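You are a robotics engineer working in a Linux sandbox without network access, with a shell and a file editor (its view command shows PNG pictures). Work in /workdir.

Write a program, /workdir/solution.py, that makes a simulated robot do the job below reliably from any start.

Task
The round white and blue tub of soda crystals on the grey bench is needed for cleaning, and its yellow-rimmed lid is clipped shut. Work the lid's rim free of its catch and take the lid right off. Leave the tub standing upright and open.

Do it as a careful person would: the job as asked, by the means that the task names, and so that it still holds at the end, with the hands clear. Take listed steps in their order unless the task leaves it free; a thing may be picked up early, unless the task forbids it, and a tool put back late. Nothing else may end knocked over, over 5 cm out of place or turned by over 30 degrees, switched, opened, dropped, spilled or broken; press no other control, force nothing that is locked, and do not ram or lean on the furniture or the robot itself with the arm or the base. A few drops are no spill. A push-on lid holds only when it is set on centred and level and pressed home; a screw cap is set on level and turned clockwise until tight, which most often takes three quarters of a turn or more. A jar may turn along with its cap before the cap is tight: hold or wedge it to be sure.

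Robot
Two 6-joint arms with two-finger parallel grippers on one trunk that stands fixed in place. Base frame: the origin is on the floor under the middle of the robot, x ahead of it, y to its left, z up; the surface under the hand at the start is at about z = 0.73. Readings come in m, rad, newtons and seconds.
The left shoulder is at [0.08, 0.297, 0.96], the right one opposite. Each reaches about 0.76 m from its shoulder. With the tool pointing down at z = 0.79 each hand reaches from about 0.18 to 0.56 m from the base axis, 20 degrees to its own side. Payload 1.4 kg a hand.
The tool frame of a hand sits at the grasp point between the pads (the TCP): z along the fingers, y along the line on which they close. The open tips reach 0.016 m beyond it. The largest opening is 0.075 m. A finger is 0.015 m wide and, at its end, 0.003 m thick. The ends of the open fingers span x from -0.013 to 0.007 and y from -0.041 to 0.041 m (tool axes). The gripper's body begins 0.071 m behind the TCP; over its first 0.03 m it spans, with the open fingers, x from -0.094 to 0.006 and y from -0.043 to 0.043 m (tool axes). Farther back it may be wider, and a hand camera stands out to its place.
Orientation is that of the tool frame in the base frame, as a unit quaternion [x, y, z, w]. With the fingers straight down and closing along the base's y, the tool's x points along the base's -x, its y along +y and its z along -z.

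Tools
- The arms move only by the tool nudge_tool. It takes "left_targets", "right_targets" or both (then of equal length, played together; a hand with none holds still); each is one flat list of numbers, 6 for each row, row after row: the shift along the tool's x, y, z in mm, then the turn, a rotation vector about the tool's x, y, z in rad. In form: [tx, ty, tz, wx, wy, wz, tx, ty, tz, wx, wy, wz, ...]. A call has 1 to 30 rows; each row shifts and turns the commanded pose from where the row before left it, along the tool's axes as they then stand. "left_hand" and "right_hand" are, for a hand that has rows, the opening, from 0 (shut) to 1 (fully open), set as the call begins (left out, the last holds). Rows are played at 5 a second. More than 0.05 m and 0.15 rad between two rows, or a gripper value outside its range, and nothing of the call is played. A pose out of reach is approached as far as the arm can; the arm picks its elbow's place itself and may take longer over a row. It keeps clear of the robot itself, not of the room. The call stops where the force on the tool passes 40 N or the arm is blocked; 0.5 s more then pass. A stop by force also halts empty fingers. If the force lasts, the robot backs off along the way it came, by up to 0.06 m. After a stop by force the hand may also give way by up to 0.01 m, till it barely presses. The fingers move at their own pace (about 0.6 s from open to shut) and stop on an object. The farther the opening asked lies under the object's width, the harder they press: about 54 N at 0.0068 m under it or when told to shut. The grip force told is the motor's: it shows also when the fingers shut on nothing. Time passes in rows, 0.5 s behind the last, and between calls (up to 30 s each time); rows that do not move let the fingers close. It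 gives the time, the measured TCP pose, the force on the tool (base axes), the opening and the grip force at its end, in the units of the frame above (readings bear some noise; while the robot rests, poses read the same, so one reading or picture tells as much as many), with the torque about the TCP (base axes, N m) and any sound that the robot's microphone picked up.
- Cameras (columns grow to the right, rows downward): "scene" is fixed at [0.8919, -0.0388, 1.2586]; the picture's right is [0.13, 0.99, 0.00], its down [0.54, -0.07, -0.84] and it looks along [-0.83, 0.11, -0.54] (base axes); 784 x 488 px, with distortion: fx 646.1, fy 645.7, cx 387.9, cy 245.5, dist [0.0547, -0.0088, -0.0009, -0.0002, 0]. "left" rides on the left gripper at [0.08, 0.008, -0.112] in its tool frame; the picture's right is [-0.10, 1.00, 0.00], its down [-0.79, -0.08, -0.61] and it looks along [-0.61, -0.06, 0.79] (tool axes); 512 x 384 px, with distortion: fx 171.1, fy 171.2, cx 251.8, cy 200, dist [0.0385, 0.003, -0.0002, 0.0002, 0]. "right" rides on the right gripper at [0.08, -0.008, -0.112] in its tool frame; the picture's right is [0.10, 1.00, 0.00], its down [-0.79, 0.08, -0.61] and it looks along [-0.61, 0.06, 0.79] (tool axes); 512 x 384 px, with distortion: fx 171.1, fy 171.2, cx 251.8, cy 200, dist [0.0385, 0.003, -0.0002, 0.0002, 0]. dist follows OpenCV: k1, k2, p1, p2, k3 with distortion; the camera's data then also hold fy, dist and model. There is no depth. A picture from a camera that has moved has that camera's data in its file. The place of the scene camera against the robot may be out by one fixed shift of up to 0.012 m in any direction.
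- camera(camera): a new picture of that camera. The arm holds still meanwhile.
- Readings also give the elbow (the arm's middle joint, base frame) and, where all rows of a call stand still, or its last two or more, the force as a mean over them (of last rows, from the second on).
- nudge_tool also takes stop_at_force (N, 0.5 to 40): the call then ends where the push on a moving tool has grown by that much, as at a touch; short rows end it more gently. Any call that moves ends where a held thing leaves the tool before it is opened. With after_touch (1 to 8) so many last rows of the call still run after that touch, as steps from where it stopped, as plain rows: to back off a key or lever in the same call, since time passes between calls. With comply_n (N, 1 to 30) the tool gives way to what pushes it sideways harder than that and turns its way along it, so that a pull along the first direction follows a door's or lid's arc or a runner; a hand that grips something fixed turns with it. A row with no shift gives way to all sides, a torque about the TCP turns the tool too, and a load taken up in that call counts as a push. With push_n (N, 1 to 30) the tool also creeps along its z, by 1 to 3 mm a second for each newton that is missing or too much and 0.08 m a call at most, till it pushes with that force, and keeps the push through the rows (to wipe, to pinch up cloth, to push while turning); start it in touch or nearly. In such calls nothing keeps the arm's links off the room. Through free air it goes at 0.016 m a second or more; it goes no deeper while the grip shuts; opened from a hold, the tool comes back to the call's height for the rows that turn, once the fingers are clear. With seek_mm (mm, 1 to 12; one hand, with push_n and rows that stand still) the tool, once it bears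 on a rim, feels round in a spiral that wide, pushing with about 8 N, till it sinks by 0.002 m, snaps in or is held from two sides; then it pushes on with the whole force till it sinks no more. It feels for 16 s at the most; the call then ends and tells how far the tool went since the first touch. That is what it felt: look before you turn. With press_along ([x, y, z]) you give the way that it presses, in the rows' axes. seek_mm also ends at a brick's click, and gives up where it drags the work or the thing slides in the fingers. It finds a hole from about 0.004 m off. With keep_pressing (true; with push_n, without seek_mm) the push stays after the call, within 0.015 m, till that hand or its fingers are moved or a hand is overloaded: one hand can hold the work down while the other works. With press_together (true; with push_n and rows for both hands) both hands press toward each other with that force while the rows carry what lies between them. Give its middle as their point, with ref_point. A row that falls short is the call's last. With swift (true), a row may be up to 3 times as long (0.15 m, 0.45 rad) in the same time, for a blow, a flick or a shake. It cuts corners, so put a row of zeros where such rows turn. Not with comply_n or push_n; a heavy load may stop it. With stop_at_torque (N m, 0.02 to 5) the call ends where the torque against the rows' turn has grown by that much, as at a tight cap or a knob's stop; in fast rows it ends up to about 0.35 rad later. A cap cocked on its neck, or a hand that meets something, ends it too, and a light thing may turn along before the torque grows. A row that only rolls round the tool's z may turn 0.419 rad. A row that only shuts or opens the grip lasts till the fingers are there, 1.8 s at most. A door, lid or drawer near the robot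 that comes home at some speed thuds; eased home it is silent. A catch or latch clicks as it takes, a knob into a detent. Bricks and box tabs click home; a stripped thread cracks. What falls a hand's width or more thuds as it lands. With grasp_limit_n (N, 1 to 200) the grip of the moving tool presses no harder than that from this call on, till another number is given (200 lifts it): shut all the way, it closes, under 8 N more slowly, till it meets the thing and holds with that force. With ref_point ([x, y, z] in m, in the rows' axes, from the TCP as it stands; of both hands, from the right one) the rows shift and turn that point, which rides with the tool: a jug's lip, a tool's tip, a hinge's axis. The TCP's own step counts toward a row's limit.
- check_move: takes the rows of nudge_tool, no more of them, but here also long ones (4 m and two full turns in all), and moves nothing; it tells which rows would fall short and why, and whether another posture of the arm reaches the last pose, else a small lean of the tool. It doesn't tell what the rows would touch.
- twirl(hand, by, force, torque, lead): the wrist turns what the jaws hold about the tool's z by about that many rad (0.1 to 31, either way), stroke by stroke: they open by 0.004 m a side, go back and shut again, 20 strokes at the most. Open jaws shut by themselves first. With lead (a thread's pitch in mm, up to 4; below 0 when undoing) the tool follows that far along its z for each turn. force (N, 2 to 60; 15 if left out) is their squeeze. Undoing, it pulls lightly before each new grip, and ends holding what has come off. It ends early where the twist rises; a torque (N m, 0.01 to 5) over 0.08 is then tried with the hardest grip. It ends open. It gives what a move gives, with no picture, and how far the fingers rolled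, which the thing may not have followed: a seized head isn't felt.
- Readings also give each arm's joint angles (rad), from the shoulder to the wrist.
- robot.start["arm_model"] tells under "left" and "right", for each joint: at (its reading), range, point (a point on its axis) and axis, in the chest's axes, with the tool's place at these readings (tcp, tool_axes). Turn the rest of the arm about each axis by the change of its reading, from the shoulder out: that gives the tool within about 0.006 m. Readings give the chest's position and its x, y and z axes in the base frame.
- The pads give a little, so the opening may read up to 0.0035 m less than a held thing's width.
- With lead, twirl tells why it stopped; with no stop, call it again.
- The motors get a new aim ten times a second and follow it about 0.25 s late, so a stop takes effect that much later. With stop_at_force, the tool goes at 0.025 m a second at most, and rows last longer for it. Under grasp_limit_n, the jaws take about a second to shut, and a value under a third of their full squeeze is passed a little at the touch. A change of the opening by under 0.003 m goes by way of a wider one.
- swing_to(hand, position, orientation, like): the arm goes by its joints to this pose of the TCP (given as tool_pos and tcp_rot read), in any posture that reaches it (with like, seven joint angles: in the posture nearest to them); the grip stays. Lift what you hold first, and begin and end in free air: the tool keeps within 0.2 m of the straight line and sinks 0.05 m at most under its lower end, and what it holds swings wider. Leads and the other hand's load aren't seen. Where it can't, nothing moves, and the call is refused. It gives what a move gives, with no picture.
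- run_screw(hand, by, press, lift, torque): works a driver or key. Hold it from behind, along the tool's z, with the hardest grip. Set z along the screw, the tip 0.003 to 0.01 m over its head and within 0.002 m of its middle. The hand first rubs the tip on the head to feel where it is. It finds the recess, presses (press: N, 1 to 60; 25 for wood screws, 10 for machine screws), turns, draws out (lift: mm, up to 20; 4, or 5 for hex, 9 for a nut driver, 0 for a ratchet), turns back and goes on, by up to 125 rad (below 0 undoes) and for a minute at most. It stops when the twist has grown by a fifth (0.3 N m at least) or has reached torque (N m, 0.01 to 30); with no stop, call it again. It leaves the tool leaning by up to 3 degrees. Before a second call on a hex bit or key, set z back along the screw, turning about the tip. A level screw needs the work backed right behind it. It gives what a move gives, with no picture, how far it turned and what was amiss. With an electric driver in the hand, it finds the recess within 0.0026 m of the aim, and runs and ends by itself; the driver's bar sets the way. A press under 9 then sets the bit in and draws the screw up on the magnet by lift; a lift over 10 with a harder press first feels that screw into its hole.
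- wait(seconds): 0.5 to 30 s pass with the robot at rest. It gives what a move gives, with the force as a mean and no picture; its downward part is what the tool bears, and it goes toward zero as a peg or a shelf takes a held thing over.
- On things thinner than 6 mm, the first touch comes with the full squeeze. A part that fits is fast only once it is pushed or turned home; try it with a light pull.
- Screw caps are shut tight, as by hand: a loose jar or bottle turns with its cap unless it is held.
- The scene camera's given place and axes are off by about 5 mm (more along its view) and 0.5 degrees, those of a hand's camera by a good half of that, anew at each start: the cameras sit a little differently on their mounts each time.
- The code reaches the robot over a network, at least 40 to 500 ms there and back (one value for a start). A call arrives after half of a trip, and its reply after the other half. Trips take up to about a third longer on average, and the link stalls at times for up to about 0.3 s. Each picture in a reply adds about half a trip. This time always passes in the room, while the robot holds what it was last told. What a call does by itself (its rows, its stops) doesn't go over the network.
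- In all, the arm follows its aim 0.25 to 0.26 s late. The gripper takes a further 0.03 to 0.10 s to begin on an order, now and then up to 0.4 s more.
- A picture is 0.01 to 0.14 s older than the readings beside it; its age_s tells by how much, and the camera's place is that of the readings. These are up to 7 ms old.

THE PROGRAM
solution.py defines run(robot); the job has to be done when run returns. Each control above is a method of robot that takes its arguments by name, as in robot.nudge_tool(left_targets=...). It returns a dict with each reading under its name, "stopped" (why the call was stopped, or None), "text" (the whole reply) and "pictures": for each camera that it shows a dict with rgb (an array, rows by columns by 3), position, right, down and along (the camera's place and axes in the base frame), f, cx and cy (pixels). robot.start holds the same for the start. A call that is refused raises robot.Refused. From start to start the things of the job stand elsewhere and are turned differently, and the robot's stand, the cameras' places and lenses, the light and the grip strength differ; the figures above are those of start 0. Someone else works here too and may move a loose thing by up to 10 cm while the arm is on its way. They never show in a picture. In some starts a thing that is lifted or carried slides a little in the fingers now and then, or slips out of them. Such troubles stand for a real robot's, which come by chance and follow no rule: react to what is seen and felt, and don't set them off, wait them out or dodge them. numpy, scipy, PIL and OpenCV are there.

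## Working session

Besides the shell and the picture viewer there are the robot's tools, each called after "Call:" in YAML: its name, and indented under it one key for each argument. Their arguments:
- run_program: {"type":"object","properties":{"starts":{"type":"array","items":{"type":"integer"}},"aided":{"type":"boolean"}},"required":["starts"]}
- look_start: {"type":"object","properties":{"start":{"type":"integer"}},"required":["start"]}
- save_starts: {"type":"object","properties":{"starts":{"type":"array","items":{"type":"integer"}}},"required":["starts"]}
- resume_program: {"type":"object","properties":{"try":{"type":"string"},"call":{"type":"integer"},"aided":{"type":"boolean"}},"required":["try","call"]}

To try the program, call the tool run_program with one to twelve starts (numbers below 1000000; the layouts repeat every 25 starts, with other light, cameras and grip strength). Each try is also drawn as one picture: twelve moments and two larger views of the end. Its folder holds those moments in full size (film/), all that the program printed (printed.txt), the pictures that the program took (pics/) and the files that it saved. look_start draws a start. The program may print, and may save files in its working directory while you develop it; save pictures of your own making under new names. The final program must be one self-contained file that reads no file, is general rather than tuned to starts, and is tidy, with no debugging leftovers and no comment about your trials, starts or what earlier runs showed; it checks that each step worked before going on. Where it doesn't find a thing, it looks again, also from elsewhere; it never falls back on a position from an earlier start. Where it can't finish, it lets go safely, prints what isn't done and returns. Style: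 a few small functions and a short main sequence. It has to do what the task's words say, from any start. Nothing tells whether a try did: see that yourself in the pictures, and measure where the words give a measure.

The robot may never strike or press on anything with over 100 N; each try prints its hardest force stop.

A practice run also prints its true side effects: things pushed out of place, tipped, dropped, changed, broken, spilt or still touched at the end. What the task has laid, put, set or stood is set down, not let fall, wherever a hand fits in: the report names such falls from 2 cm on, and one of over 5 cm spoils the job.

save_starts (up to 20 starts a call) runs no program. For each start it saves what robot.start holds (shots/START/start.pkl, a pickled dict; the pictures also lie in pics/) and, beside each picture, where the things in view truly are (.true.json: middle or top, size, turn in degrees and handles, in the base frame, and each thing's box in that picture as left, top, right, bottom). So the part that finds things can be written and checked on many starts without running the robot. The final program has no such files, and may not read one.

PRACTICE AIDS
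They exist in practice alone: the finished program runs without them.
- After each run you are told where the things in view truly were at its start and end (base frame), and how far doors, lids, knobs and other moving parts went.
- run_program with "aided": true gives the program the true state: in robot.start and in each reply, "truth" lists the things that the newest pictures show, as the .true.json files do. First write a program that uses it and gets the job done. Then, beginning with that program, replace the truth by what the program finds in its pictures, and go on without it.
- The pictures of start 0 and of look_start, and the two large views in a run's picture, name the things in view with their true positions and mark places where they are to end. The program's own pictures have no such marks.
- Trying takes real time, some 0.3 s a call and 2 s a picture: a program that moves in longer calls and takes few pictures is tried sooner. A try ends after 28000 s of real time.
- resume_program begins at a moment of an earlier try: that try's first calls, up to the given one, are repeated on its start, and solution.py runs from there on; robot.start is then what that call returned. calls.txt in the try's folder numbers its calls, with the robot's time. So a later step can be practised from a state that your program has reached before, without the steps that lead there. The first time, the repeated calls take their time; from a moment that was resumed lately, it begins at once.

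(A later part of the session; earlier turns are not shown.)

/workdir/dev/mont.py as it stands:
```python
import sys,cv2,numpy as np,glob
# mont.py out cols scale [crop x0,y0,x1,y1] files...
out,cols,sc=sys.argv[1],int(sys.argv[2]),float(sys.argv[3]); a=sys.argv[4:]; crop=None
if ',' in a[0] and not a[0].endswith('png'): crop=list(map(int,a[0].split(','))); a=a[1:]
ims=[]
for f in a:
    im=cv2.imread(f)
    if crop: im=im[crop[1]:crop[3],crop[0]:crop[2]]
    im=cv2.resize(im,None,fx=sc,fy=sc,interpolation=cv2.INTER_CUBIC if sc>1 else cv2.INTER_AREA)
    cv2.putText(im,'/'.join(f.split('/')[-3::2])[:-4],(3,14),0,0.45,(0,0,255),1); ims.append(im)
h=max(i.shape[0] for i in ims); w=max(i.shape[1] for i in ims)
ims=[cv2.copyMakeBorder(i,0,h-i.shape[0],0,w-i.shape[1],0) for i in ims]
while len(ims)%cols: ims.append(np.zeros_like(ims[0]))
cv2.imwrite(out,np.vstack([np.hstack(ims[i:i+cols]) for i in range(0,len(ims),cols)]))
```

View /tmp/m.png

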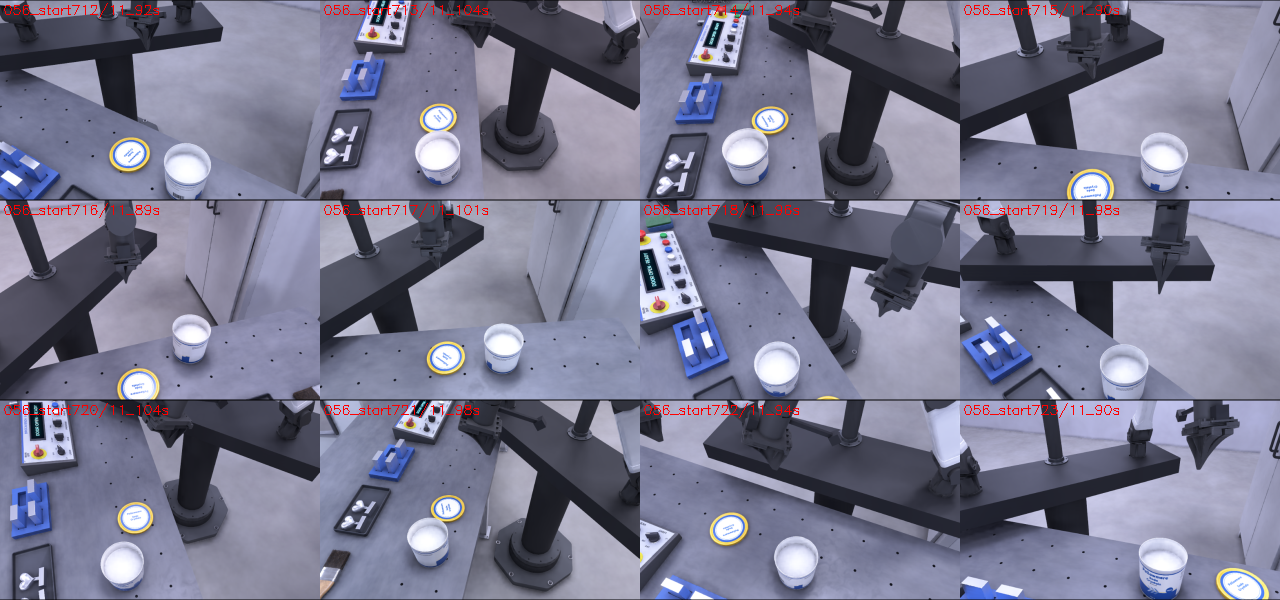

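Call:
run_program:
  starts: [724,1045,20387,77122,130549,250016,333358,481903,567795,690011,812344,999970]

```text
start 724: the program ran to its end; ended at 167 s after 95 calls; force stops 0; side effects: none; picture: runs/057_start724/film.png
truly, at the start (base frame, m): soda crystals tub middle [0.658, -0.146, 0.784], turned -144.0 degrees; light switch middle [0.441, -0.448, 0.782], turned to 60.0 degrees (shut 0.0, open 60.0); vice switch middle [0.391, -0.497, 0.782], turned to 0.0 degrees (shut 0.0, open 60.0); lid middle [0.658, -0.146, 0.836], turned -144.0 degrees; main switch middle [0.491, -0.502, 0.795], turned to 90.0 degrees (shut 0.0, open 90.0); program switch middle [0.338, -0.55, 0.782], turned to 0.0 degrees (shut 0.0, open 60.0); aluminium blank middle [0.629, -0.42, 0.771], turned -135.0 degrees; aluminium blank middle [0.689, -0.36, 0.771], turned -135.0 degrees; table button middle [0.288, -0.602, 0.775], slid to -0.0 (shut 0.0, open 0.004)
truly, at the end (base frame, m): soda crystals tub middle [0.656, -0.136, 0.784], turned -153.0 degrees; vice switch middle [0.391, -0.497, 0.782], turned to 0.0 degrees (shut 0.0, open 60.0); light switch middle [0.441, -0.448, 0.782], turned to 60.0 degrees (shut 0.0, open 60.0); program switch middle [0.338, -0.55, 0.782], turned to 0.0 degrees (shut 0.0, open 60.0); main switch middle [0.491, -0.502, 0.795], turned to 90.0 degrees (shut 0.0, open 90.0); table button middle [0.288, -0.602, 0.775], slid to -0.0 (shut 0.0, open 0.004); reset button middle [0.256, -0.634, 0.775], slid to -0.0 (shut 0.0, open 0.004); lid middle [0.713, 0.015, 0.735], turned -120.0 degrees; stop button middle [0.225, -0.666, 0.775], slid to -0.0 (shut 0.0, open 0.004); start button middle [0.193, -0.697, 0.775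], slid to -0.0 (shut 0.0, open 0.004); emergency stop middle [0.246, -0.744, 0.807], slid to 0.0 (shut 0.0, open 0.008); aluminium blank middle [0.629, -0.42, 0.771], turned -135.0 degrees
truly, parts that move: light switch turns from 0 (shut) to 60 (open) degrees: 60 at the start, 60 to 60 on the way, 60 at the end; vice switch turns from 0 (shut) to 60 (open) degrees: 0 at the start, 0 to 0 on the way, 0 at the end; main switch turns from 0 (shut) to 90 (open) degrees: 90 at the start, 90 to 90 on the way, 90 at the end; program switch turns from 0 (shut) to 60 (open) degrees: 0 at the start, 0 to 0 on the way, 0 at the end; table button slides from 0 (shut) to 4 (open) mm: -0 at the start, -0 to -0 on the way, -0 at the end; reset button slides from 0 (shut) to 4 (open) mm: -0 at the start, -0 to -0 on the way, -0 at the end; stop button slides from 0 (shut) to 4 (open) mm: -0 at the start, -0 to -0 on the way, -0 at the end; start button slides from 0 (shut) to 4 (open) mm: -0 at the start, -0 to -0 on the way, -0 at the end
The tub stands open; its lid lies on the bench.

start 1045: the program ran to its end; ended at 132 s after 86 calls; force stops 0; side effects: none; picture: runs/057_start1045/film.png
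truly, at the start (base frame, m): soda crystals tub middle [0.692, 0.061, 0.784], turned 116.0 degrees; light switch middle [0.441, -0.377, 0.782], turned to 60.0 degrees (shut 0.0, open 60.0); lid middle [0.692, 0.061, 0.836], turned 116.0 degrees; vice switch middle [0.391, -0.427, 0.782], turned to 0.0 degrees (shut 0.0, open 60.0); main switch middle [0.491, -0.431, 0.795], turned to 90.0 degrees (shut 0.0, open 90.0); aluminium blank middle [0.618, -0.339, 0.771], turned -135.0 degrees; program switch middle [0.338, -0.48, 0.782], turned to 0.0 degrees (shut 0.0, open 60.0); aluminium blank middle [0.678, -0.279, 0.771], turned -135.0 degrees
truly, at the end (base frame, m): soda crystals tub middle [0.695, 0.057, 0.784], turned 117.0 degrees; program switch middle [0.338, -0.48, 0.782], turned to 0.0 degrees (shut 0.0, open 60.0); vice switch middle [0.391, -0.427, 0.782], turned to 0.0 degrees (shut 0.0, open 60.0); light switch middle [0.441, -0.377, 0.782], turned to 60.0 degrees (shut 0.0, open 60.0); table button middle [0.288, -0.531, 0.775], slid to -0.0 (shut 0.0, open 0.004); main switch middle [0.491, -0.431, 0.795], turned to 90.0 degrees (shut 0.0, open 90.0); reset button middle [0.256, -0.563, 0.775], slid to -0.0 (shut 0.0, open 0.004); lid middle [0.542, -0.054, 0.735], turned 132.0 degrees; stop button middle [0.224, -0.595, 0.775], slid to -0.0 (shut 0.0, open 0.004); start button middle [0.193, -0.627, 0.775], slid to -0.0 (shut 0.0, open 0.004); emergency stop middle [0.246, -0.673, 0.807], slid to 0.0 (shut 0.0, open 0.008); aluminium blank middle [0.618, -0.339, 0.771], turned -135.0 degrees
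truly, parts that move: light switch turns from 0 (shut) to 60 (open) degrees: 60 at the start, 60 to 60 on the way, 60 at the end; vice switch turns from 0 (shut) to 60 (open) degrees: 0 at the start, 0 to 0 on the way, 0 at the end; main switch turns from 0 (shut) to 90 (open) degrees: 90 at the start, 90 to 90 on the way, 90 at the end; program switch turns from 0 (shut) to 60 (open) degrees: 0 at the start, 0 to 0 on the way, 0 at the end; table button slides from 0 (shut) to 4 (open) mm: -0 at the start, -0 to -0 on the way, -0 at the end; reset button slides from 0 (shut) to 4 (open) mm: -0 at the start, -0 to -0 on the way, -0 at the end; stop button slides from 0 (shut) to 4 (open) mm: -0 at the start, -0 to -0 on the way, -0 at the end; emergency stop slides from 0 (shut) to 8 (open) mm: 0 at the start, 0 to 0 on the way, 0 at the end
The tub stands open; its lid lies on the bench.

start 20387: the program ran to its end; ended at 118 s after 58 calls; force stops 0; side effects: none; picture: runs/057_start20387/film.png
truly, at the start (base frame, m): soda crystals tub middle [0.702, 0.1, 0.784], turned -65.0 degrees; lid middle [0.702, 0.1, 0.836], turned -65.0 degrees
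truly, at the end (base frame, m): soda crystals tub middle [0.705, 0.097, 0.784], turned -64.0 degrees; program switch middle [0.374, -0.515, 0.782], turned to 0.0 degrees (shut 0.0, open 60.0); vice switch middle [0.427, -0.462, 0.782], turned to 0.0 degrees (shut 0.0, open 60.0); table button middle [0.324, -0.567, 0.775], slid to -0.0 (shut 0.0, open 0.004); light switch middle [0.476, -0.412, 0.782], turned to 60.0 degrees (shut 0.0, open 60.0); reset button middle [0.292, -0.598, 0.775], slid to -0.0 (shut 0.0, open 0.004); main switch middle [0.526, -0.467, 0.795], turned to 90.0 degrees (shut 0.0, open 90.0); lid middle [0.598, -0.039, 0.735], turned -52.0 degrees; stop button middle [0.26, -0.63, 0.775], slid to -0.0 (shut 0.0, open 0.004); aluminium blank middle [0.529, -0.333, 0.771], turned -135.0 degrees; start button middle [0.228, -0.662, 0.775], slid to -0.0 (shut 0.0, open 0.004); emergency stop middle [0.282, -0.708, 0.807], slid to 0.0 (shut 0.0, open 0.008); blank rack middle [0.577, -0.321, 0.741], turned -135.0 degrees; aluminium blank middle [0.589, -0.273, 0.771], turned -135.0 degrees; aluminium blank middle [0.625, -0.309, 0.771], turned -135.0 degrees; milled heart middle [0.746, -0.153, 0.743], turned -138.0 degrees
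truly, parts that move: program switch turns from 0 (shut) to 60 (open) degrees: 0 at the start, 0 to 0 on the way, 0 at the end; vice switch turns from 0 (shut) to 60 (open) degrees: 0 at the start, 0 to 0 on the way, 0 at the end; light switch turns from 0 (shut) to 60 (open) degrees: 60 at the start, 60 to 60 on the way, 60 at the end; main switch turns from 0 (shut) to 90 (open) degrees: 90 at the start, 90 to 90 on the way, 90 at the end; table button slides from 0 (shut) to 4 (open) mm: -0 at the start, -0 to -0 on the way, -0 at the end; reset button slides from 0 (shut) to 4 (open) mm: -0 at the start, -0 to -0 on the way, -0 at the end; stop button slides from 0 (shut) to 4 (open) mm: -0 at the start, -0 to -0 on the way, -0 at the end; start button slides from 0 (shut) to 4 (open) mm: -0 at the start, -0 to -0 on the way, -0 at the end
The tub stands open; its lid lies on the bench.

start 77122: the program ran to its end; ended at 116 s after 90 calls; force stops 0; side effects: none; picture: runs/057_start77122/film.png
truly, at the start (base frame, m): soda crystals tub middle [0.404, 0.008, 0.784], turned -58.0 degrees; lid middle [0.404, 0.008, 0.836], turned -58.0 degrees; aluminium blank middle [0.574, -0.168, 0.771], turned -90.0 degrees; aluminium blank middle [0.574, -0.253, 0.771], turned -90.0 degrees; light switch middle [0.478, -0.405, 0.782], turned to 60.0 degrees (shut 0.0, open 60.0); milled heart middle [0.6, 0.094, 0.743], turned -86.0 degrees; blank rack middle [0.599, -0.21, 0.741], turned -90.0 degrees; aluminium blank middle [0.624, -0.168, 0.771], turned -90.0 degrees; chip brush middle [0.579, 0.3, 0.738], turned -86.0 degrees; main switch middle [0.552, -0.408, 0.795], turned to 90.0 degrees (shut 0.0, open 90.0); milled heart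 middle [0.6, 0.028, 0.743], turned -93.0 degrees; parts tray middle [0.599, 0.03, 0.739], turned -89.0 degrees; vice switch middle [0.478, -0.475, 0.782], turned to 0.0 degrees (shut 0.0, open 60.0); program switch middle [0.478, -0.55, 0.782], turned to 0.0 degrees (shut 0.0, open 60.0)
truly, at the end (base frame, m): soda crystals tub middle [0.405, 0.004, 0.784], turned -62.0 degrees; light switch middle [0.478, -0.405, 0.782], turned to 60.0 degrees (shut 0.0, open 60.0); vice switch middle [0.478, -0.475, 0.782], turned to 0.0 degrees (shut 0.0, open 60.0); lid middle [0.356, -0.256, 0.735], turned -43.0 degrees; program switch middle [0.478, -0.55, 0.782], turned to 0.0 degrees (shut 0.0, open 60.0); main switch middle [0.552, -0.408, 0.795], turned to 90.0 degrees (shut 0.0, open 90.0); table button middle [0.479, -0.622, 0.775], slid to -0.0 (shut 0.0, open 0.004); aluminium blank middle [0.574, -0.168, 0.771], turned -90.0 degrees; aluminium blank middle [0.574, -0.253, 0.771], turned -90.0 degrees; reset button middle [0.479, -0.667, 0.775], slid to -0.0 (shut 0.0, open 0.004); stop button middle [0.479, -0.712, 0.775], slid to -0.0 (shut 0.0, open 0.004); aluminium blank middle [0.624, -0.168, 0.771], turned -90.0 degrees; blank rack middle [0.599, -0.21, 0.741], turned -90.0 degrees; milled heart middle [0.6, 0.028, 0.743], turned -93.0 degrees; parts tray middle [0.599, 0.03, 0.739], turned -89.0 degrees
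truly, parts that move: light switch turns from 0 (shut) to 60 (open) degrees: 60 at the start, 60 to 60 on the way, 60 at the end; main switch turns from 0 (shut) to 90 (open) degrees: 90 at the start, 90 to 90 on the way, 90 at the end; vice switch turns from 0 (shut) to 60 (open) degrees: 0 at the start, 0 to 0 on the way, 0 at the end; program switch turns from 0 (shut) to 60 (open) degrees: 0 at the start, 0 to 0 on the way, 0 at the end; table button slides from 0 (shut) to 4 (open) mm: -0 at the start, -0 to -0 on the way, -0 at the end; reset button slides from 0 (shut) to 4 (open) mm: -0 at the start, -0 to -0 on the way, -0 at the end; stop button slides from 0 (shut) to 4 (open) mm: -0 at the start, -0 to -0 on the way, -0 at the end
The tub stands open; its lid lies on the bench.

start 130549: the program ran to its end; ended at 93 s after 60 calls; force stops 0; side effects: none; picture: runs/057_start130549/film.png
truly, at the start (base frame, m): soda crystals tub middle [0.658, -0.146, 0.784], turned -144.0 degrees; light switch middle [0.441, -0.448, 0.782], turned to 60.0 degrees (shut 0.0, open 60.0); vice switch middle [0.391, -0.497, 0.782], turned to 0.0 degrees (shut 0.0, open 60.0); lid middle [0.658, -0.146, 0.836], turned -144.0 degrees; main switch middle [0.491, -0.502, 0.795], turned to 90.0 degrees (shut 0.0, open 90.0); program switch middle [0.338, -0.55, 0.782], turned to 0.0 degrees (shut 0.0, open 60.0); aluminium blank middle [0.629, -0.42, 0.771], turned -135.0 degrees; table button middle [0.288, -0.602, 0.775], slid to -0.0 (shut 0.0, open 0.004); aluminium blank middle [0.689, -0.36, 0.771], turned -135.0 degrees; blank rack middle [0.677, -0.408, 0.741], turned -135.0 degrees
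truly, at the end (base frame, m): soda crystals tub middle [0.637, -0.161, 0.784], turned -150.0 degrees; vice switch middle [0.391, -0.497, 0.782], turned to 0.0 degrees (shut 0.0, open 60.0); light switch middle [0.441, -0.448, 0.782], turned to 60.0 degrees (shut 0.0, open 60.0); program switch middle [0.338, -0.55, 0.782], turned to 0.0 degrees (shut 0.0, open 60.0); main switch middle [0.491, -0.502, 0.795], turned to 90.0 degrees (shut 0.0, open 90.0); table button middle [0.288, -0.602, 0.775], slid to -0.0 (shut 0.0, open 0.004); reset button middle [0.256, -0.634, 0.775], slid to -0.0 (shut 0.0, open 0.004); lid middle [0.723, 0.002, 0.735], turned -120.0 degrees; stop button middle [0.225, -0.666, 0.775], slid to -0.0 (shut 0.0, open 0.004); start button middle [0.193, -0.697, 0.775], slid to -0.0 (shut 0.0, open 0.004); emergency stop middle [0.246, -0.744, 0.807], slid to 0.0 (shut 0.0, open 0.008); aluminium blank middle [0.629, -0.42, 0.771], turned -135.0 degrees
truly, parts that move: light switch turns from 0 (shut) to 60 (open) degrees: 60 at the start, 60 to 60 on the way, 60 at the end; vice switch turns from 0 (shut) to 60 (open) degrees: 0 at the start, 0 to 0 on the way, 0 at the end; main switch turns from 0 (shut) to 90 (open) degrees: 90 at the start, 90 to 90 on the way, 90 at the end; program switch turns from 0 (shut) to 60 (open) degrees: 0 at the start, 0 to 0 on the way, 0 at the end; table button slides from 0 (shut) to 4 (open) mm: -0 at the start, -0 to -0 on the way, -0 at the end; reset button slides from 0 (shut) to 4 (open) mm: -0 at the start, -0 to -0 on the way, -0 at the end; stop button slides from 0 (shut) to 4 (open) mm: -0 at the start, -0 to -0 on the way, -0 at the end; start button slides from 0 (shut) to 4 (open) mm: -0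 at the start, -0 to -0 on the way, -0 at the end
The tub stands open; its lid lies on the bench.

start 250016: the program ran to its end; ended at 86 s after 58 calls; force stops 0; side effects: none; picture: runs/057_start250016/film.png
truly, at the start (base frame, m): soda crystals tub middle [0.496, 0.03, 0.784], turned -169.0 degrees; light switch middle [0.37, -0.448, 0.782], turned to 60.0 degrees (shut 0.0, open 60.0); lid middle [0.496, 0.03, 0.836], turned -169.0 degrees; vice switch middle [0.32, -0.497, 0.782], turned to 0.0 degrees (shut 0.0, open 60.0); aluminium blank middle [0.495, -0.297, 0.771], turned -135.0 degrees; main switch middle [0.42, -0.502, 0.795], turned to 90.0 degrees (shut 0.0, open 90.0); program switch middle [0.267, -0.55, 0.782], turned to 0.0 degrees (shut 0.0, open 60.0); aluminium blank middle [0.555, -0.237, 0.771], turned -135.0 degrees; blank rack middle [0.542, -0.285, 0.741], turned -135.0 degrees; aluminium blank middle [0.59, -0.273, 0.771], turned -135.0 degrees; table button middle [0.217, -0.602, 0.775], slid to -0.0 (shut 0.0, open 0.004)
truly, at the end (base frame, m): soda crystals tub middle [0.498, 0.02, 0.784], turned -168.0 degrees; light switch middle [0.37, -0.448, 0.782], turned to 60.0 degrees (shut 0.0, open 60.0); vice switch middle [0.32, -0.497, 0.782], turned to 0.0 degrees (shut 0.0, open 60.0); main switch middle [0.42, -0.502, 0.795], turned to 90.0 degrees (shut 0.0, open 90.0); program switch middle [0.267, -0.55, 0.782], turned to 0.0 degrees (shut 0.0, open 60.0); lid middle [0.412, -0.147, 0.735], turned -138.0 degrees; table button middle [0.217, -0.602, 0.775], slid to -0.0 (shut 0.0, open 0.004); aluminium blank middle [0.495, -0.297, 0.771], turned -135.0 degrees; reset button middle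 [0.186, -0.634, 0.775], slid to -0.0 (shut 0.0, open 0.004); stop button middle [0.154, -0.666, 0.775], slid to -0.0 (shut 0.0, open 0.004); blank rack middle [0.542, -0.285, 0.741], turned -135.0 degrees; aluminium blank middle [0.555, -0.237, 0.771], turned -135.0 degrees; aluminium blank middle [0.59, -0.273, 0.771], turned -135.0 degrees; emergency stop middle [0.175, -0.744, 0.807], slid to 0.0 (shut 0.0, open 0.008); start button middle [0.122, -0.697, 0.775], slid to -0.0 (shut 0.0, open 0.004)
truly, parts that move: light switch turns from 0 (shut) to 60 (open) degrees: 60 at the start, 60 to 60 on the way, 60 at the end; vice switch turns from 0 (shut) to 60 (open) degrees: 0 at the start, 0 to 0 on the way, 0 at the end; main switch turns from 0 (shut) to 90 (open) degrees: 90 at the start, 90 to 90 on the way, 90 at the end; program switch turns from 0 (shut) to 60 (open) degrees: 0 at the start, 0 to 0 on the way, 0 at the end; table button slides from 0 (shut) to 4 (open) mm: -0 at the start, -0 to -0 on the way, -0 at the end; reset button slides from 0 (shut) to 4 (open) mm: -0 at the start, -0 to -0 on the way, -0 at the end; stop button slides from 0 (shut) to 4 (open) mm: -0 at the start, -0 to -0 on the way, -0 at the end; emergency stop slides from 0 (shut) to 8 (open) mm: 0 at the start, 0 to 0 on the way, 0 at the end
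The tub stands open; its lid lies on the bench.

start 333358: the program ran to its end; ended at 112 s after 61 calls; force stops 0; side effects: none; picture: runs/057_start333358/film.png
truly, at the start (base frame, m): soda crystals tub middle [0.642, 0.013, 0.784], turned 137.0 degrees; aluminium blank middle [0.557, -0.235, 0.771], turned -135.0 degrees; light switch middle [0.405, -0.412, 0.782], turned to 60.0 degrees (shut 0.0, open 60.0); aluminium blank middle [0.617, -0.175, 0.771], turned -135.0 degrees; blank rack middle [0.605, -0.223, 0.741], turned -135.0 degrees; aluminium blank middle [0.652, -0.21, 0.771], turned -135.0 degrees; lid middle [0.642, 0.013, 0.836], turned 137.0 degrees; vice switch middle [0.356, -0.462, 0.782], turned to 0.0 degrees (shut 0.0, open 60.0); main switch middle [0.455, -0.467, 0.795], turned to 90.0 degrees (shut 0.0, open 90.0); program switch middle [0.303, -0.515, 0.782], turned to 0.0 degrees (shut 0.0, open 60.0)
truly, at the end (base frame, m): soda crystals tub middle [0.643, 0.011, 0.784], turned 137.0 degrees; vice switch middle [0.356, -0.462, 0.782], turned to 0.0 degrees (shut 0.0, open 60.0); light switch middle [0.405, -0.412, 0.782], turned to 60.0 degrees (shut 0.0, open 60.0); program switch middle [0.303, -0.515, 0.782], turned to 0.0 degrees (shut 0.0, open 60.0); main switch middle [0.455, -0.467, 0.795], turned to 90.0 degrees (shut 0.0, open 90.0); table button middle [0.253, -0.567, 0.775], slid to -0.0 (shut 0.0, open 0.004); lid middle [0.479, -0.05, 0.735], turned 153.0 degrees; reset button middle [0.221, -0.598, 0.775], slid to -0.0 (shut 0.0, open 0.004); stop button middle [0.189, -0.63, 0.775], slid to -0.0 (shut 0.0, open 0.004); emergency stop middle [0.211, -0.708, 0.807], slid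 to 0.0 (shut 0.0, open 0.008); start button middle [0.157, -0.662, 0.775], slid to -0.0 (shut 0.0, open 0.004); aluminium blank middle [0.557, -0.235, 0.771], turned -135.0 degrees; aluminium blank middle [0.617, -0.175, 0.771], turned -135.0 degrees; blank rack middle [0.605, -0.223, 0.741], turned -135.0 degrees; aluminium blank middle [0.652, -0.21, 0.771], turned -135.0 degrees
truly, parts that move: light switch turns from 0 (shut) to 60 (open) degrees: 60 at the start, 60 to 60 on the way, 60 at the end; vice switch turns from 0 (shut) to 60 (open) degrees: 0 at the start, 0 to 0 on the way, 0 at the end; main switch turns from 0 (shut) to 90 (open) degrees: 90 at the start, 90 to 90 on the way, 90 at the end; program switch turns from 0 (shut) to 60 (open) degrees: 0 at the start, 0 to 0 on the way, 0 at the end; table button slides from 0 (shut) to 4 (open) mm: -0 at the start, -0 to -0 on the way, -0 at the end; reset button slides from 0 (shut) to 4 (open) mm: -0 at the start, -0 to -0 on the way, -0 at the end; stop button slides from 0 (shut) to 4 (open) mm: -0 at the start, -0 to -0 on the way, -0 at the end; start button slides from 0 (shut) to 4 (open) mm: -0 at the start, -0 to -0 on the way, -0 at the end
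The tub stands open; its lid lies on the bench.

start 481903: the program ran to its end; ended at 92 s after 58 calls; force stops 0; side effects: none; picture: runs/057_start481903/film.png
truly, at the start (base frame, m): soda crystals tub middle [0.578, -0.129, 0.784], turned 122.0 degrees; light switch middle [0.335, -0.412, 0.782], turned to 60.0 degrees (shut 0.0, open 60.0); lid middle [0.578, -0.129, 0.836], turned 122.0 degrees; main switch middle [0.385, -0.467, 0.795], turned to 90.0 degrees (shut 0.0, open 90.0); aluminium blank middle [0.514, -0.377, 0.771], turned -135.0 degrees; vice switch middle [0.285, -0.462, 0.782], turned to 0.0 degrees (shut 0.0, open 60.0); aluminium blank middle [0.575, -0.316, 0.771], turned -135.0 degrees; blank rack middle [0.562, -0.364, 0.741], turned -135.0 degrees; aluminium blank middle [0.61, -0.352, 0.771], turned -135.0 degrees; program switch middle [0.232, -0.515, 0.782], turned to 0.0 degrees (shut 0.0, open 60.0); table button middle [0.182, -0.567, 0.775], slid to -0.0 (shut 0.0, open 0.004); milled heart middle [0.731, -0.196, 0.743], turned -138.0 degrees
truly, at the end (base frame, m): soda crystals tub middle [0.577, -0.128, 0.784], turned 122.0 degrees; light switch middle [0.335, -0.412, 0.782], turned to 60.0 degrees (shut 0.0, open 60.0); vice switch middle [0.285, -0.462, 0.782], turned to 0.0 degrees (shut 0.0, open 60.0); main switch middle [0.385, -0.467, 0.795], turned to 90.0 degrees (shut 0.0, open 90.0); program switch middle [0.232, -0.515, 0.782], turned to 0.0 degrees (shut 0.0, open 60.0); lid middle [0.442, -0.007, 0.735], turned 157.0 degrees; table button middle [0.182, -0.567, 0.775], slid to -0.0 (shut 0.0, open 0.004); aluminium blank middle [0.514, -0.377, 0.771], turned -135.0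 degrees; reset button middle [0.15, -0.598, 0.775], slid to -0.0 (shut 0.0, open 0.004); aluminium blank middle [0.575, -0.316, 0.771], turned -135.0 degrees; blank rack middle [0.562, -0.364, 0.741], turned -135.0 degrees; stop button middle [0.118, -0.63, 0.775], slid to -0.0 (shut 0.0, open 0.004); aluminium blank middle [0.61, -0.352, 0.771], turned -135.0 degrees; emergency stop middle [0.14, -0.708, 0.807], slid to 0.0 (shut 0.0, open 0.008); start button middle [0.087, -0.662, 0.775], slid to -0.0 (shut 0.0, open 0.004)
truly, parts that move: light switch turns from 0 (shut) to 60 (open) degrees: 60 at the start, 60 to 60 on the way, 60 at the end; main switch turns from 0 (shut) to 90 (open) degrees: 90 at the start, 90 to 90 on the way, 90 at the end; vice switch turns from 0 (shut) to 60 (open) degrees: 0 at the start, 0 to 0 on the way, 0 at the end; program switch turns from 0 (shut) to 60 (open) degrees: 0 at the start, 0 to 0 on the way, 0 at the end; table button slides from 0 (shut) to 4 (open) mm: -0 at the start, -0 to -0 on the way, -0 at the end; reset button slides from 0 (shut) to 4 (open) mm: -0 at the start, -0 to -0 on the way, -0 at the end; stop button slides from 0 (shut) to 4 (open) mm: -0 at the start, -0 to -0 on the way, -0 at the end; emergency stop slides from 0 (shut) to 8 (open) mm: 0 at the start, 0 to 0 on the way, 0 at the end
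The tub stands open; its lid lies on the bench.

start 567795: the program ran to its end; ended at 98 s after 60 calls; force stops 0; side effects: none; picture: runs/057_start567795/film.png
truly, at the start (base frame, m): soda crystals tub middle [0.692, 0.061, 0.784], turned 116.0 degrees; lid middle [0.692, 0.061, 0.836], turned 116.0 degrees; light switch middle [0.441, -0.377, 0.782], turned to 60.0 degrees (shut 0.0, open 60.0); vice switch middle [0.391, -0.426, 0.782], turned to 0.0 degrees (shut 0.0, open 60.0)
truly, at the end (base frame, m): soda crystals tub middle [0.693, 0.059, 0.784], turned 117.0 degrees; program switch middle [0.338, -0.48, 0.782], turned to 0.0 degrees (shut 0.0, open 60.0); vice switch middle [0.391, -0.426, 0.782], turned to 0.0 degrees (shut 0.0, open 60.0); light switch middle [0.441, -0.377, 0.782], turned to 60.0 degrees (shut 0.0, open 60.0); table button middle [0.288, -0.531, 0.775], slid to -0.0 (shut 0.0, open 0.004); main switch middle [0.491, -0.431, 0.795], turned to 90.0 degrees (shut 0.0, open 90.0); reset button middle [0.256, -0.563, 0.775], slid to -0.0 (shut 0.0, open 0.004); lid middle [0.539, -0.036, 0.735], turned 130.0 degrees; stop button middle [0.225, -0.595, 0.775], slid to -0.0 (shut 0.0, open 0.004); start button middle [0.193, -0.627, 0.775], slid to -0.0 (shut 0.0, open 0.004); emergency stop middle [0.246, -0.673, 0.807], slid to 0.0 (shut 0.0, open 0.008); aluminium blank middle [0.618, -0.339, 0.771], turned -135.0 degrees
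truly, parts that move: light switch turns from 0 (shut) to 60 (open) degrees: 60 at the start, 60 to 60 on the way, 60 at the end; vice switch turns from 0 (shut) to 60 (open) degrees: 0 at the start, 0 to 0 on the way, 0 at the end; program switch turns from 0 (shut) to 60 (open) degrees: 0 at the start, 0 to 0 on the way, 0 at the end; table button slides from 0 (shut) to 4 (open) mm: -0 at the start, -0 to -0 on the way, -0 at the end; main switch turns from 0 (shut) to 90 (open) degrees: 90 at the start, 90 to 90 on the way, 90 at the end; reset button slides from 0 (shut) to 4 (open) mm: -0 at the start, -0 to -0 on the way, -0 at the end; stop button slides from 0 (shut) to 4 (open) mm: -0 at the start, -0 to -0 on the way, -0 at the end; start button slides from 0 (shut) to 4 (open) mm: -0 at the start, -0 to -0 on the way, -0 at the end
The tub stands open; its lid lies on the bench.

start 690011: the program ran to its end; ended at 86 s after 58 calls; force stops 0; side effects: none; picture: runs/057_start690011/film.png
truly, at the start (base frame, m): soda crystals tub middle [0.556, -0.004, 0.784], turned -76.0 degrees; aluminium blank middle [0.451, -0.314, 0.771], turned -135.0 degrees; light switch middle [0.405, -0.483, 0.782], turned to 60.0 degrees (shut 0.0, open 60.0); aluminium blank middle [0.512, -0.253, 0.771], turned -135.0 degrees; blank rack middle [0.499, -0.301, 0.741], turned -135.0 degrees; vice switch middle [0.356, -0.533, 0.782], turned to 0.0 degrees (shut 0.0, open 60.0); aluminium blank middle [0.547, -0.289, 0.771], turned -135.0 degrees; main switch middle [0.455, -0.537, 0.795], turned to 90.0 degrees (shut 0.0, open 90.0); lid middle [0.556, -0.004, 0.836], turned -76.0 degrees; program switch middle [0.303, -0.586, 0.782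], turned to 0.0 degrees (shut 0.0, open 60.0); table button middle [0.253, -0.637, 0.775], slid to -0.0 (shut 0.0, open 0.004); reset button middle [0.221, -0.669, 0.775], slid to -0.0 (shut 0.0, open 0.004)
truly, at the end (base frame, m): soda crystals tub middle [0.555, -0.004, 0.784], turned -75.0 degrees; light switch middle [0.405, -0.483, 0.782], turned to 60.0 degrees (shut 0.0, open 60.0); vice switch middle [0.356, -0.533, 0.782], turned to 0.0 degrees (shut 0.0, open 60.0); program switch middle [0.303, -0.586, 0.782], turned to 0.0 degrees (shut 0.0, open 60.0); aluminium blank middle [0.451, -0.314, 0.771], turned -135.0 degrees; main switch middle [0.455, -0.537, 0.795], turned to 90.0 degrees (shut 0.0, open 90.0); lid middle [0.447, -0.145, 0.735], turned -69.0 degrees; table button middle [0.253, -0.637, 0.775], slid to -0.0 (shut 0.0, open 0.004); blank rack middle [0.499, -0.301, 0.741], turned -135.0 degrees; aluminium blank middle [0.512, -0.253, 0.771], turned -135.0 degrees; aluminium blank middle [0.547, -0.289, 0.771], turned -135.0 degrees; reset button middle [0.221, -0.669, 0.775], slid to -0.0 (shut 0.0, open 0.004); stop button middle [0.189, -0.701, 0.775], slid to -0.0 (shut 0.0, open 0.004); start button middle [0.157, -0.733, 0.775], slid to -0.0 (shut 0.0, open 0.004); milled heart middle [0.668, -0.134, 0.743], turned -138.0 degrees; parts tray middle [0.669, -0.132, 0.739], turned -134.0 degrees
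truly, parts that move: light switch turns from 0 (shut) to 60 (open) degrees: 60 at the start, 60 to 60 on the way, 60 at the end; vice switch turns from 0 (shut) to 60 (open) degrees: 0 at the start, 0 to 0 on the way, 0 at the end; main switch turns from 0 (shut) to 90 (open) degrees: 90 at the start, 90 to 90 on the way, 90 at the end; program switch turns from 0 (shut) to 60 (open) degrees: 0 at the start, 0 to 0 on the way, 0 at the end; table button slides from 0 (shut) to 4 (open) mm: -0 at the start, -0 to -0 on the way, -0 at the end; reset button slides from 0 (shut) to 4 (open) mm: -0 at the start, -0 to -0 on the way, -0 at the end; stop button slides from 0 (shut) to 4 (open) mm: -0 at the start, -0 to -0 on the way, -0 at the end; start button slides from 0 (shut) to 4 (open) mm: -0 at the start, -0 to -0 on the way, -0 at the end
The tub stands open; its lid lies on the bench.

start 812344: the program ran to its end; ended at 100 s after 64 calls; force stops 0; side effects: none; picture: runs/057_start812344/film.png
truly, at the start (base frame, m): soda crystals tub middle [0.555, 0.12, 0.784], turned -126.0 degrees; aluminium blank middle [0.449, -0.191, 0.771], turned -135.0 degrees; aluminium blank middle [0.389, -0.251, 0.771], turned -135.0 degrees; aluminium blank middle [0.485, -0.227, 0.771], turned -135.0 degrees; blank rack middle [0.437, -0.239, 0.741], turned -135.0 degrees; lid middle [0.555, 0.12, 0.836], turned -126.0 degrees; milled heart middle [0.606, -0.071, 0.743], turned -138.0 degrees; parts tray middle [0.607, -0.069, 0.739], turned -134.0 degrees; light switch middle [0.335, -0.412, 0.782], turned to 60.0 degrees (shut 0.0, open 60.0); milled heart middle [0.653, -0.024, 0.743], turned -131.0 degrees; vice switch middle [0.285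, -0.462, 0.782], turned to 0.0 degrees (shut 0.0, open 60.0); main switch middle [0.385, -0.467, 0.795], turned to 90.0 degrees (shut 0.0, open 90.0)
truly, at the end (base frame, m): soda crystals tub middle [0.561, 0.11, 0.784], turned -125.0 degrees; light switch middle [0.335, -0.412, 0.782], turned to 60.0 degrees (shut 0.0, open 60.0); vice switch middle [0.285, -0.462, 0.782], turned to 0.0 degrees (shut 0.0, open 60.0); main switch middle [0.385, -0.467, 0.795], turned to 90.0 degrees (shut 0.0, open 90.0); program switch middle [0.232, -0.515, 0.782], turned to 0.0 degrees (shut 0.0, open 60.0); aluminium blank middle [0.389, -0.251, 0.771], turned -135.0 degrees; table button middle [0.182, -0.567, 0.775], slid to -0.0 (shut 0.0, open 0.004); blank rack middle [0.437, -0.239, 0.741], turned -135.0 degrees; reset button middle [0.15, -0.598, 0.775], slid to -0.0 (shut 0.0, open 0.004); aluminium blank middle [0.485, -0.227, 0.771], turned -135.0 degrees; lid middle [0.698, 0.273, 0.735], turned -68.0 degrees; aluminium blank middle [0.449, -0.191, 0.771], turned -135.0 degrees; milled heart middle [0.653, -0.024, 0.743], turned -131.0 degrees; stop button middle [0.118, -0.63, 0.775], slid to -0.0 (shut 0.0, open 0.004); milled heart middle [0.606, -0.071, 0.743], turned -138.0 degrees; parts tray middle [0.607, -0.069, 0.739], turned -134.0 degrees
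truly, parts that move: light switch turns from 0 (shut) to 60 (open) degrees: 60 at the start, 60 to 60 on the way, 60 at the end; vice switch turns from 0 (shut) to 60 (open) degrees: 0 at the start, 0 to 0 on the way, 0 at the end; main switch turns from 0 (shut) to 90 (open) degrees: 90 at the start, 90 to 90 on the way, 90 at the end; program switch turns from 0 (shut) to 60 (open) degrees: 0 at the start, 0 to 0 on the way, 0 at the end; table button slides from 0 (shut) to 4 (open) mm: -0 at the start, -0 to -0 on the way, -0 at the end; reset button slides from 0 (shut) to 4 (open) mm: -0 at the start, -0 to -0 on the way, -0 at the end; stop button slides from 0 (shut) to 4 (open) mm: -0 at the start, -0 to -0 on the way, -0 at the end; emergency stop slides from 0 (shut) to 8 (open) mm: 0 at the start, 0 to 0 on the way, 0 at the end
The tub stands open; its lid lies on the bench.

start 999970: the program ran to its end; ended at 98 s after 64 calls; force stops 0; side effects: none; picture: runs/057_start999970/film.png
truly, at the start (base frame, m): soda crystals tub middle [0.692, 0.061, 0.784], turned 116.0 degrees; light switch middle [0.441, -0.377, 0.782], turned to 60.0 degrees (shut 0.0, open 60.0); vice switch middle [0.391, -0.426, 0.782], turned to 0.0 degrees (shut 0.0, open 60.0); lid middle [0.692, 0.061, 0.836], turned 116.0 degrees; program switch middle [0.338, -0.48, 0.782], turned to 0.0 degrees (shut 0.0, open 60.0)
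truly, at the end (base frame, m): soda crystals tub middle [0.696, 0.055, 0.784], turned 117.0 degrees; program switch middle [0.338, -0.48, 0.782], turned to 0.0 degrees (shut 0.0, open 60.0); vice switch middle [0.391, -0.426, 0.782], turned to 0.0 degrees (shut 0.0, open 60.0); light switch middle [0.441, -0.377, 0.782], turned to 60.0 degrees (shut 0.0, open 60.0); table button middle [0.288, -0.531, 0.775], slid to -0.0 (shut 0.0, open 0.004); main switch middle [0.491, -0.431, 0.795], turned to 90.0 degrees (shut 0.0, open 90.0); reset button middle [0.256, -0.563, 0.775], slid to -0.0 (shut 0.0, open 0.004); lid middle [0.545, -0.039, 0.735], turned 133.0 degrees; stop button middle [0.225, -0.595, 0.775], slid to -0.0 (shut 0.0, open 0.004); start button middle [0.193, -0.627, 0.775], slid to -0.0 (shut 0.0, open 0.004); emergency stop middle [0.246, -0.673, 0.807], slid to 0.0 (shut 0.0, open 0.008); aluminium blank middle [0.618, -0.339, 0.771], turned -135.0 degrees
truly, parts that move: light switch turns from 0 (shut) to 60 (open) degrees: 60 at the start, 60 to 60 on the way, 60 at the end; vice switch turns from 0 (shut) to 60 (open) degrees: 0 at the start, 0 to 0 on the way, 0 at the end; program switch turns from 0 (shut) to 60 (open) degrees: 0 at the start, 0 to 0 on the way, 0 at the end; table button slides from 0 (shut) to 4 (open) mm: -0 at the start, -0 to -0 on the way, -0 at the end; main switch turns from 0 (shut) to 90 (open) degrees: 90 at the start, 90 to 90 on the way, 90 at the end; reset button slides from 0 (shut) to 4 (open) mm: -0 at the start, -0 to -0 on the way, -0 at the end; stop button slides from 0 (shut) to 4 (open) mm: -0 at the start, -0 to -0 on the way, -0 at the end; emergency stop slides from 0 (shut) to 8 (open) mm: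 0 at the start, 0 to 0 on the way, 0 at the end
The tub stands open; its lid lies on the bench.
```

```bash
cd /workdir && python3 dev/mont.py /tmp/m.png 4 0.5 $(for r in runs/057_*; do ls $r/film/*.* | tail -1; done); for s in 724 1045 77122 130549; do echo "== $s"; awk '{printf "%s:%s ", $2, substr($4,1,3)}' runs/057_start$s/calls.txt; echo; ls runs/057_start$s/pics | grep png | tr '\n' ' '; echo; done
```

```text
== 724
2.1:nud 4.3:nud 4.5:cam 9.4:nud 9.6:cam 11.9:nud 12.1:cam 14.5:nud 14.8:cam 20.0:nud 20.2:cam 22.1:nud 22.3:cam 24.4:nud 24.6:cam 25.4:cam 26.3:cam 28.2:nud 29.4:nud 32.1:nud 34.6:nud 36.5:nud 37.9:nud 39.2:nud 40.5:nud 42.0:nud 44.8:nud 46.3:nud 47.9:nud 49.5:nud 51.0:nud 54.8:nud 59.1:nud 60.1:nud 60.3:cam 65.1:nud 65.3:cam 67.6:nud 67.9:cam 70.2:nud 70.5:cam 75.6:nud 75.9:cam 77.9:nud 78.2:cam 80.5:nud 80.8:cam 81.5:cam 82.3:cam 84.6:nud 86.6:nud 89.5:nud 91.9:nud 93.2:nud 94.5:nud 96.3:nud 97.7:nud 99.0:nud 100.4:nud 103.1:nud 104.7:nud 106.2:nud 107.8:nud 109.5:nud 113.3:nud 117.9:nud 118.1:cam 118.5:che 118.8:che 123.1:nud 123.3:cam 125.2:nud 125.4:cam 127.9:nud 128.1:cam 130.2:nud 131.8:nud 133.9:nud 135.9:nud 137.9:nud 139.8:nud 141.6:nud 143.1:nud 146.1:nud 148.2:nud 150.4:nud 152.4:nud 154.3:nud 155.7:nud 158.2:nud 160.1:nud 163.8:nud 164.1:cam 166.1:nud 166.3:cam 
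000_left.png 000_right.png 000_scene.png 003_scene.png 005_right.png 008_right.png 010_right.png 014_left.png 016_left.png 018_left.png 019_right.png 021_left.png 044_scene.png 046_right.png 049_right.png 051_right.png 054_left.png 056_left.png 058_left.png 060_right.png 061_left.png 085_left.png 089_left.png 092_left.png 094_left.png 116_left.png 118_left.png 
== 1045
1.2:nud 4.2:nud 4.3:cam 9.7:nud 9.7:cam 11.6:nud 11.7:cam 13.6:nud 13.7:cam 18.3:nud 18.3:cam 20.4:nud 20.5:cam 22.6:nud 22.6:cam 24.1:nud 24.1:cam 25.6:nud 25.7:cam 27.7:nud 29.3:nud 30.7:nud 31.9:nud 35.9:nud 39.9:nud 40.7:nud 40.8:cam 46.1:nud 46.2:cam 48.1:nud 48.1:cam 50.1:nud 50.2:cam 51.9:nud 52.0:cam 56.5:nud 56.6:cam 58.6:nud 58.7:cam 60.8:nud 60.9:cam 62.8:nud 62.9:cam 63.4:cam 64.0:cam 66.0:nud 67.6:nud 70.5:nud 71.8:nud 73.0:nud 75.6:nud 77.0:nud 78.4:nud 79.8:nud 81.0:nud 85.2:nud 89.2:nud 89.3:cam 89.4:che 89.5:che 93.8:nud 93.8:cam 95.4:nud 95.5:cam 97.5:nud 97.6:cam 99.5:nud 100.9:nud 102.7:nud 104.5:nud 106.3:nud 107.7:nud 109.3:nud 110.7:nud 113.5:nud 116.3:nud 118.3:nud 119.9:nud 121.3:nud 122.5:nud 124.7:nud 126.7:nud 130.2:nud 130.2:cam 132.1:nud 132.2:cam 
000_left.png 000_right.png 000_scene.png 003_scene.png 006_right.png 008_right.png 010_right.png 013_left.png 015_left.png 017_left.png 020_left.png 022_left.png 032_scene.png 035_right.png 037_right.png 039_right.png 042_right.png 044_left.png 047_left.png 049_left.png 051_left.png 052_right.png 053_left.png 071_left.png 075_left.png 078_left.png 080_left.png 103_left.png 105_left.png 
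== 77122
1.5:nud 3.9:nud 4.2:cam 8.7:nud 8.9:cam 11.3:nud 11.6:cam 14.1:nud 14.4:cam 19.0:nud 19.3:cam 21.4:nud 21.6:cam 23.9:nud 24.1:cam 25.1:cam 26.0:cam 28.2:nud 29.4:nud 32.2:nud 33.8:nud 35.7:nud 37.0:nud 38.4:nud 39.8:nud 42.6:nud 44.3:nud 45.9:nud 47.5:nud 49.1:nud 52.5:nud 56.9:nud 57.1:cam 57.8:che 58.1:che 58.5:che 58.7:che 59.0:che 59.3:che 59.6:che 59.9:che 60.2:che 60.4:che 60.7:che 61.1:che 61.6:che 61.9:che 62.1:che 62.4:che 62.7:che 63.0:che 63.3:che 63.6:che 63.9:che 64.2:che 64.5:che 64.8:che 65.1:che 65.4:che 65.7:che 66.0:che 66.3:che 66.6:che 66.9:che 71.0:nud 71.3:cam 73.2:nud 73.5:cam 75.8:nud 76.1:cam 78.2:nud 79.8:nud 82.0:nud 84.0:nud 86.0:nud 87.7:nud 89.5:nud 91.0:nud 94.0:nud 97.8:nud 99.9:nud 101.8:nud 103.4:nud 104.8:nud 107.2:nud 109.2:nud 112.8:nud 113.0:cam 115.6:nud 115.8:cam 
000_left.png 000_right.png 000_scene.png 003_scene.png 005_right.png 008_right.png 010_right.png 013_left.png 015_left.png 017_left.png 019_right.png 020_left.png 041_left.png 076_left.png 078_left.png 080_left.png 104_left.png 107_left.png 
== 130549
2.0:nud 4.0:nud 4.0:cam 8.2:nud 8.2:cam 10.3:nud 10.4:cam 12.6:nud 12.6:cam 17.4:nud 17.4:cam 19.2:nud 19.3:cam 21.3:nud 21.4:cam 23.0:nud 23.1:cam 23.6:cam 24.2:cam 25.6:nud 27.0:nud 29.8:nud 31.2:nud 32.5:nud 35.1:nud 36.6:nud 38.0:nud 39.4:nud 40.8:nud 44.2:nud 48.6:nud 48.6:cam 48.8:che 48.8:che 53.1:nud 53.1:cam 54.9:nud 54.9:cam 57.0:nud 57.0:cam 58.9:nud 60.3:nud 62.3:nud 64.1:nud 65.8:nud 67.6:nud 69.2:nud 70.6:nud 73.4:nud 75.9:nud 77.7:nud 79.5:nud 81.7:nud 83.3:nud 85.5:nud 87.3:nud 90.8:nud 90.9:cam 92.9:nud 93.0:cam 
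000_left.png 000_right.png 000_scene.png 003_scene.png 005_right.png 008_right.png 010_right.png 013_left.png 015_left.png 017_left.png 020_left.png 021_right.png 022_left.png 039_left.png 043_left.png 046_left.png 048_left.png 072_left.png 074_left.png 
```

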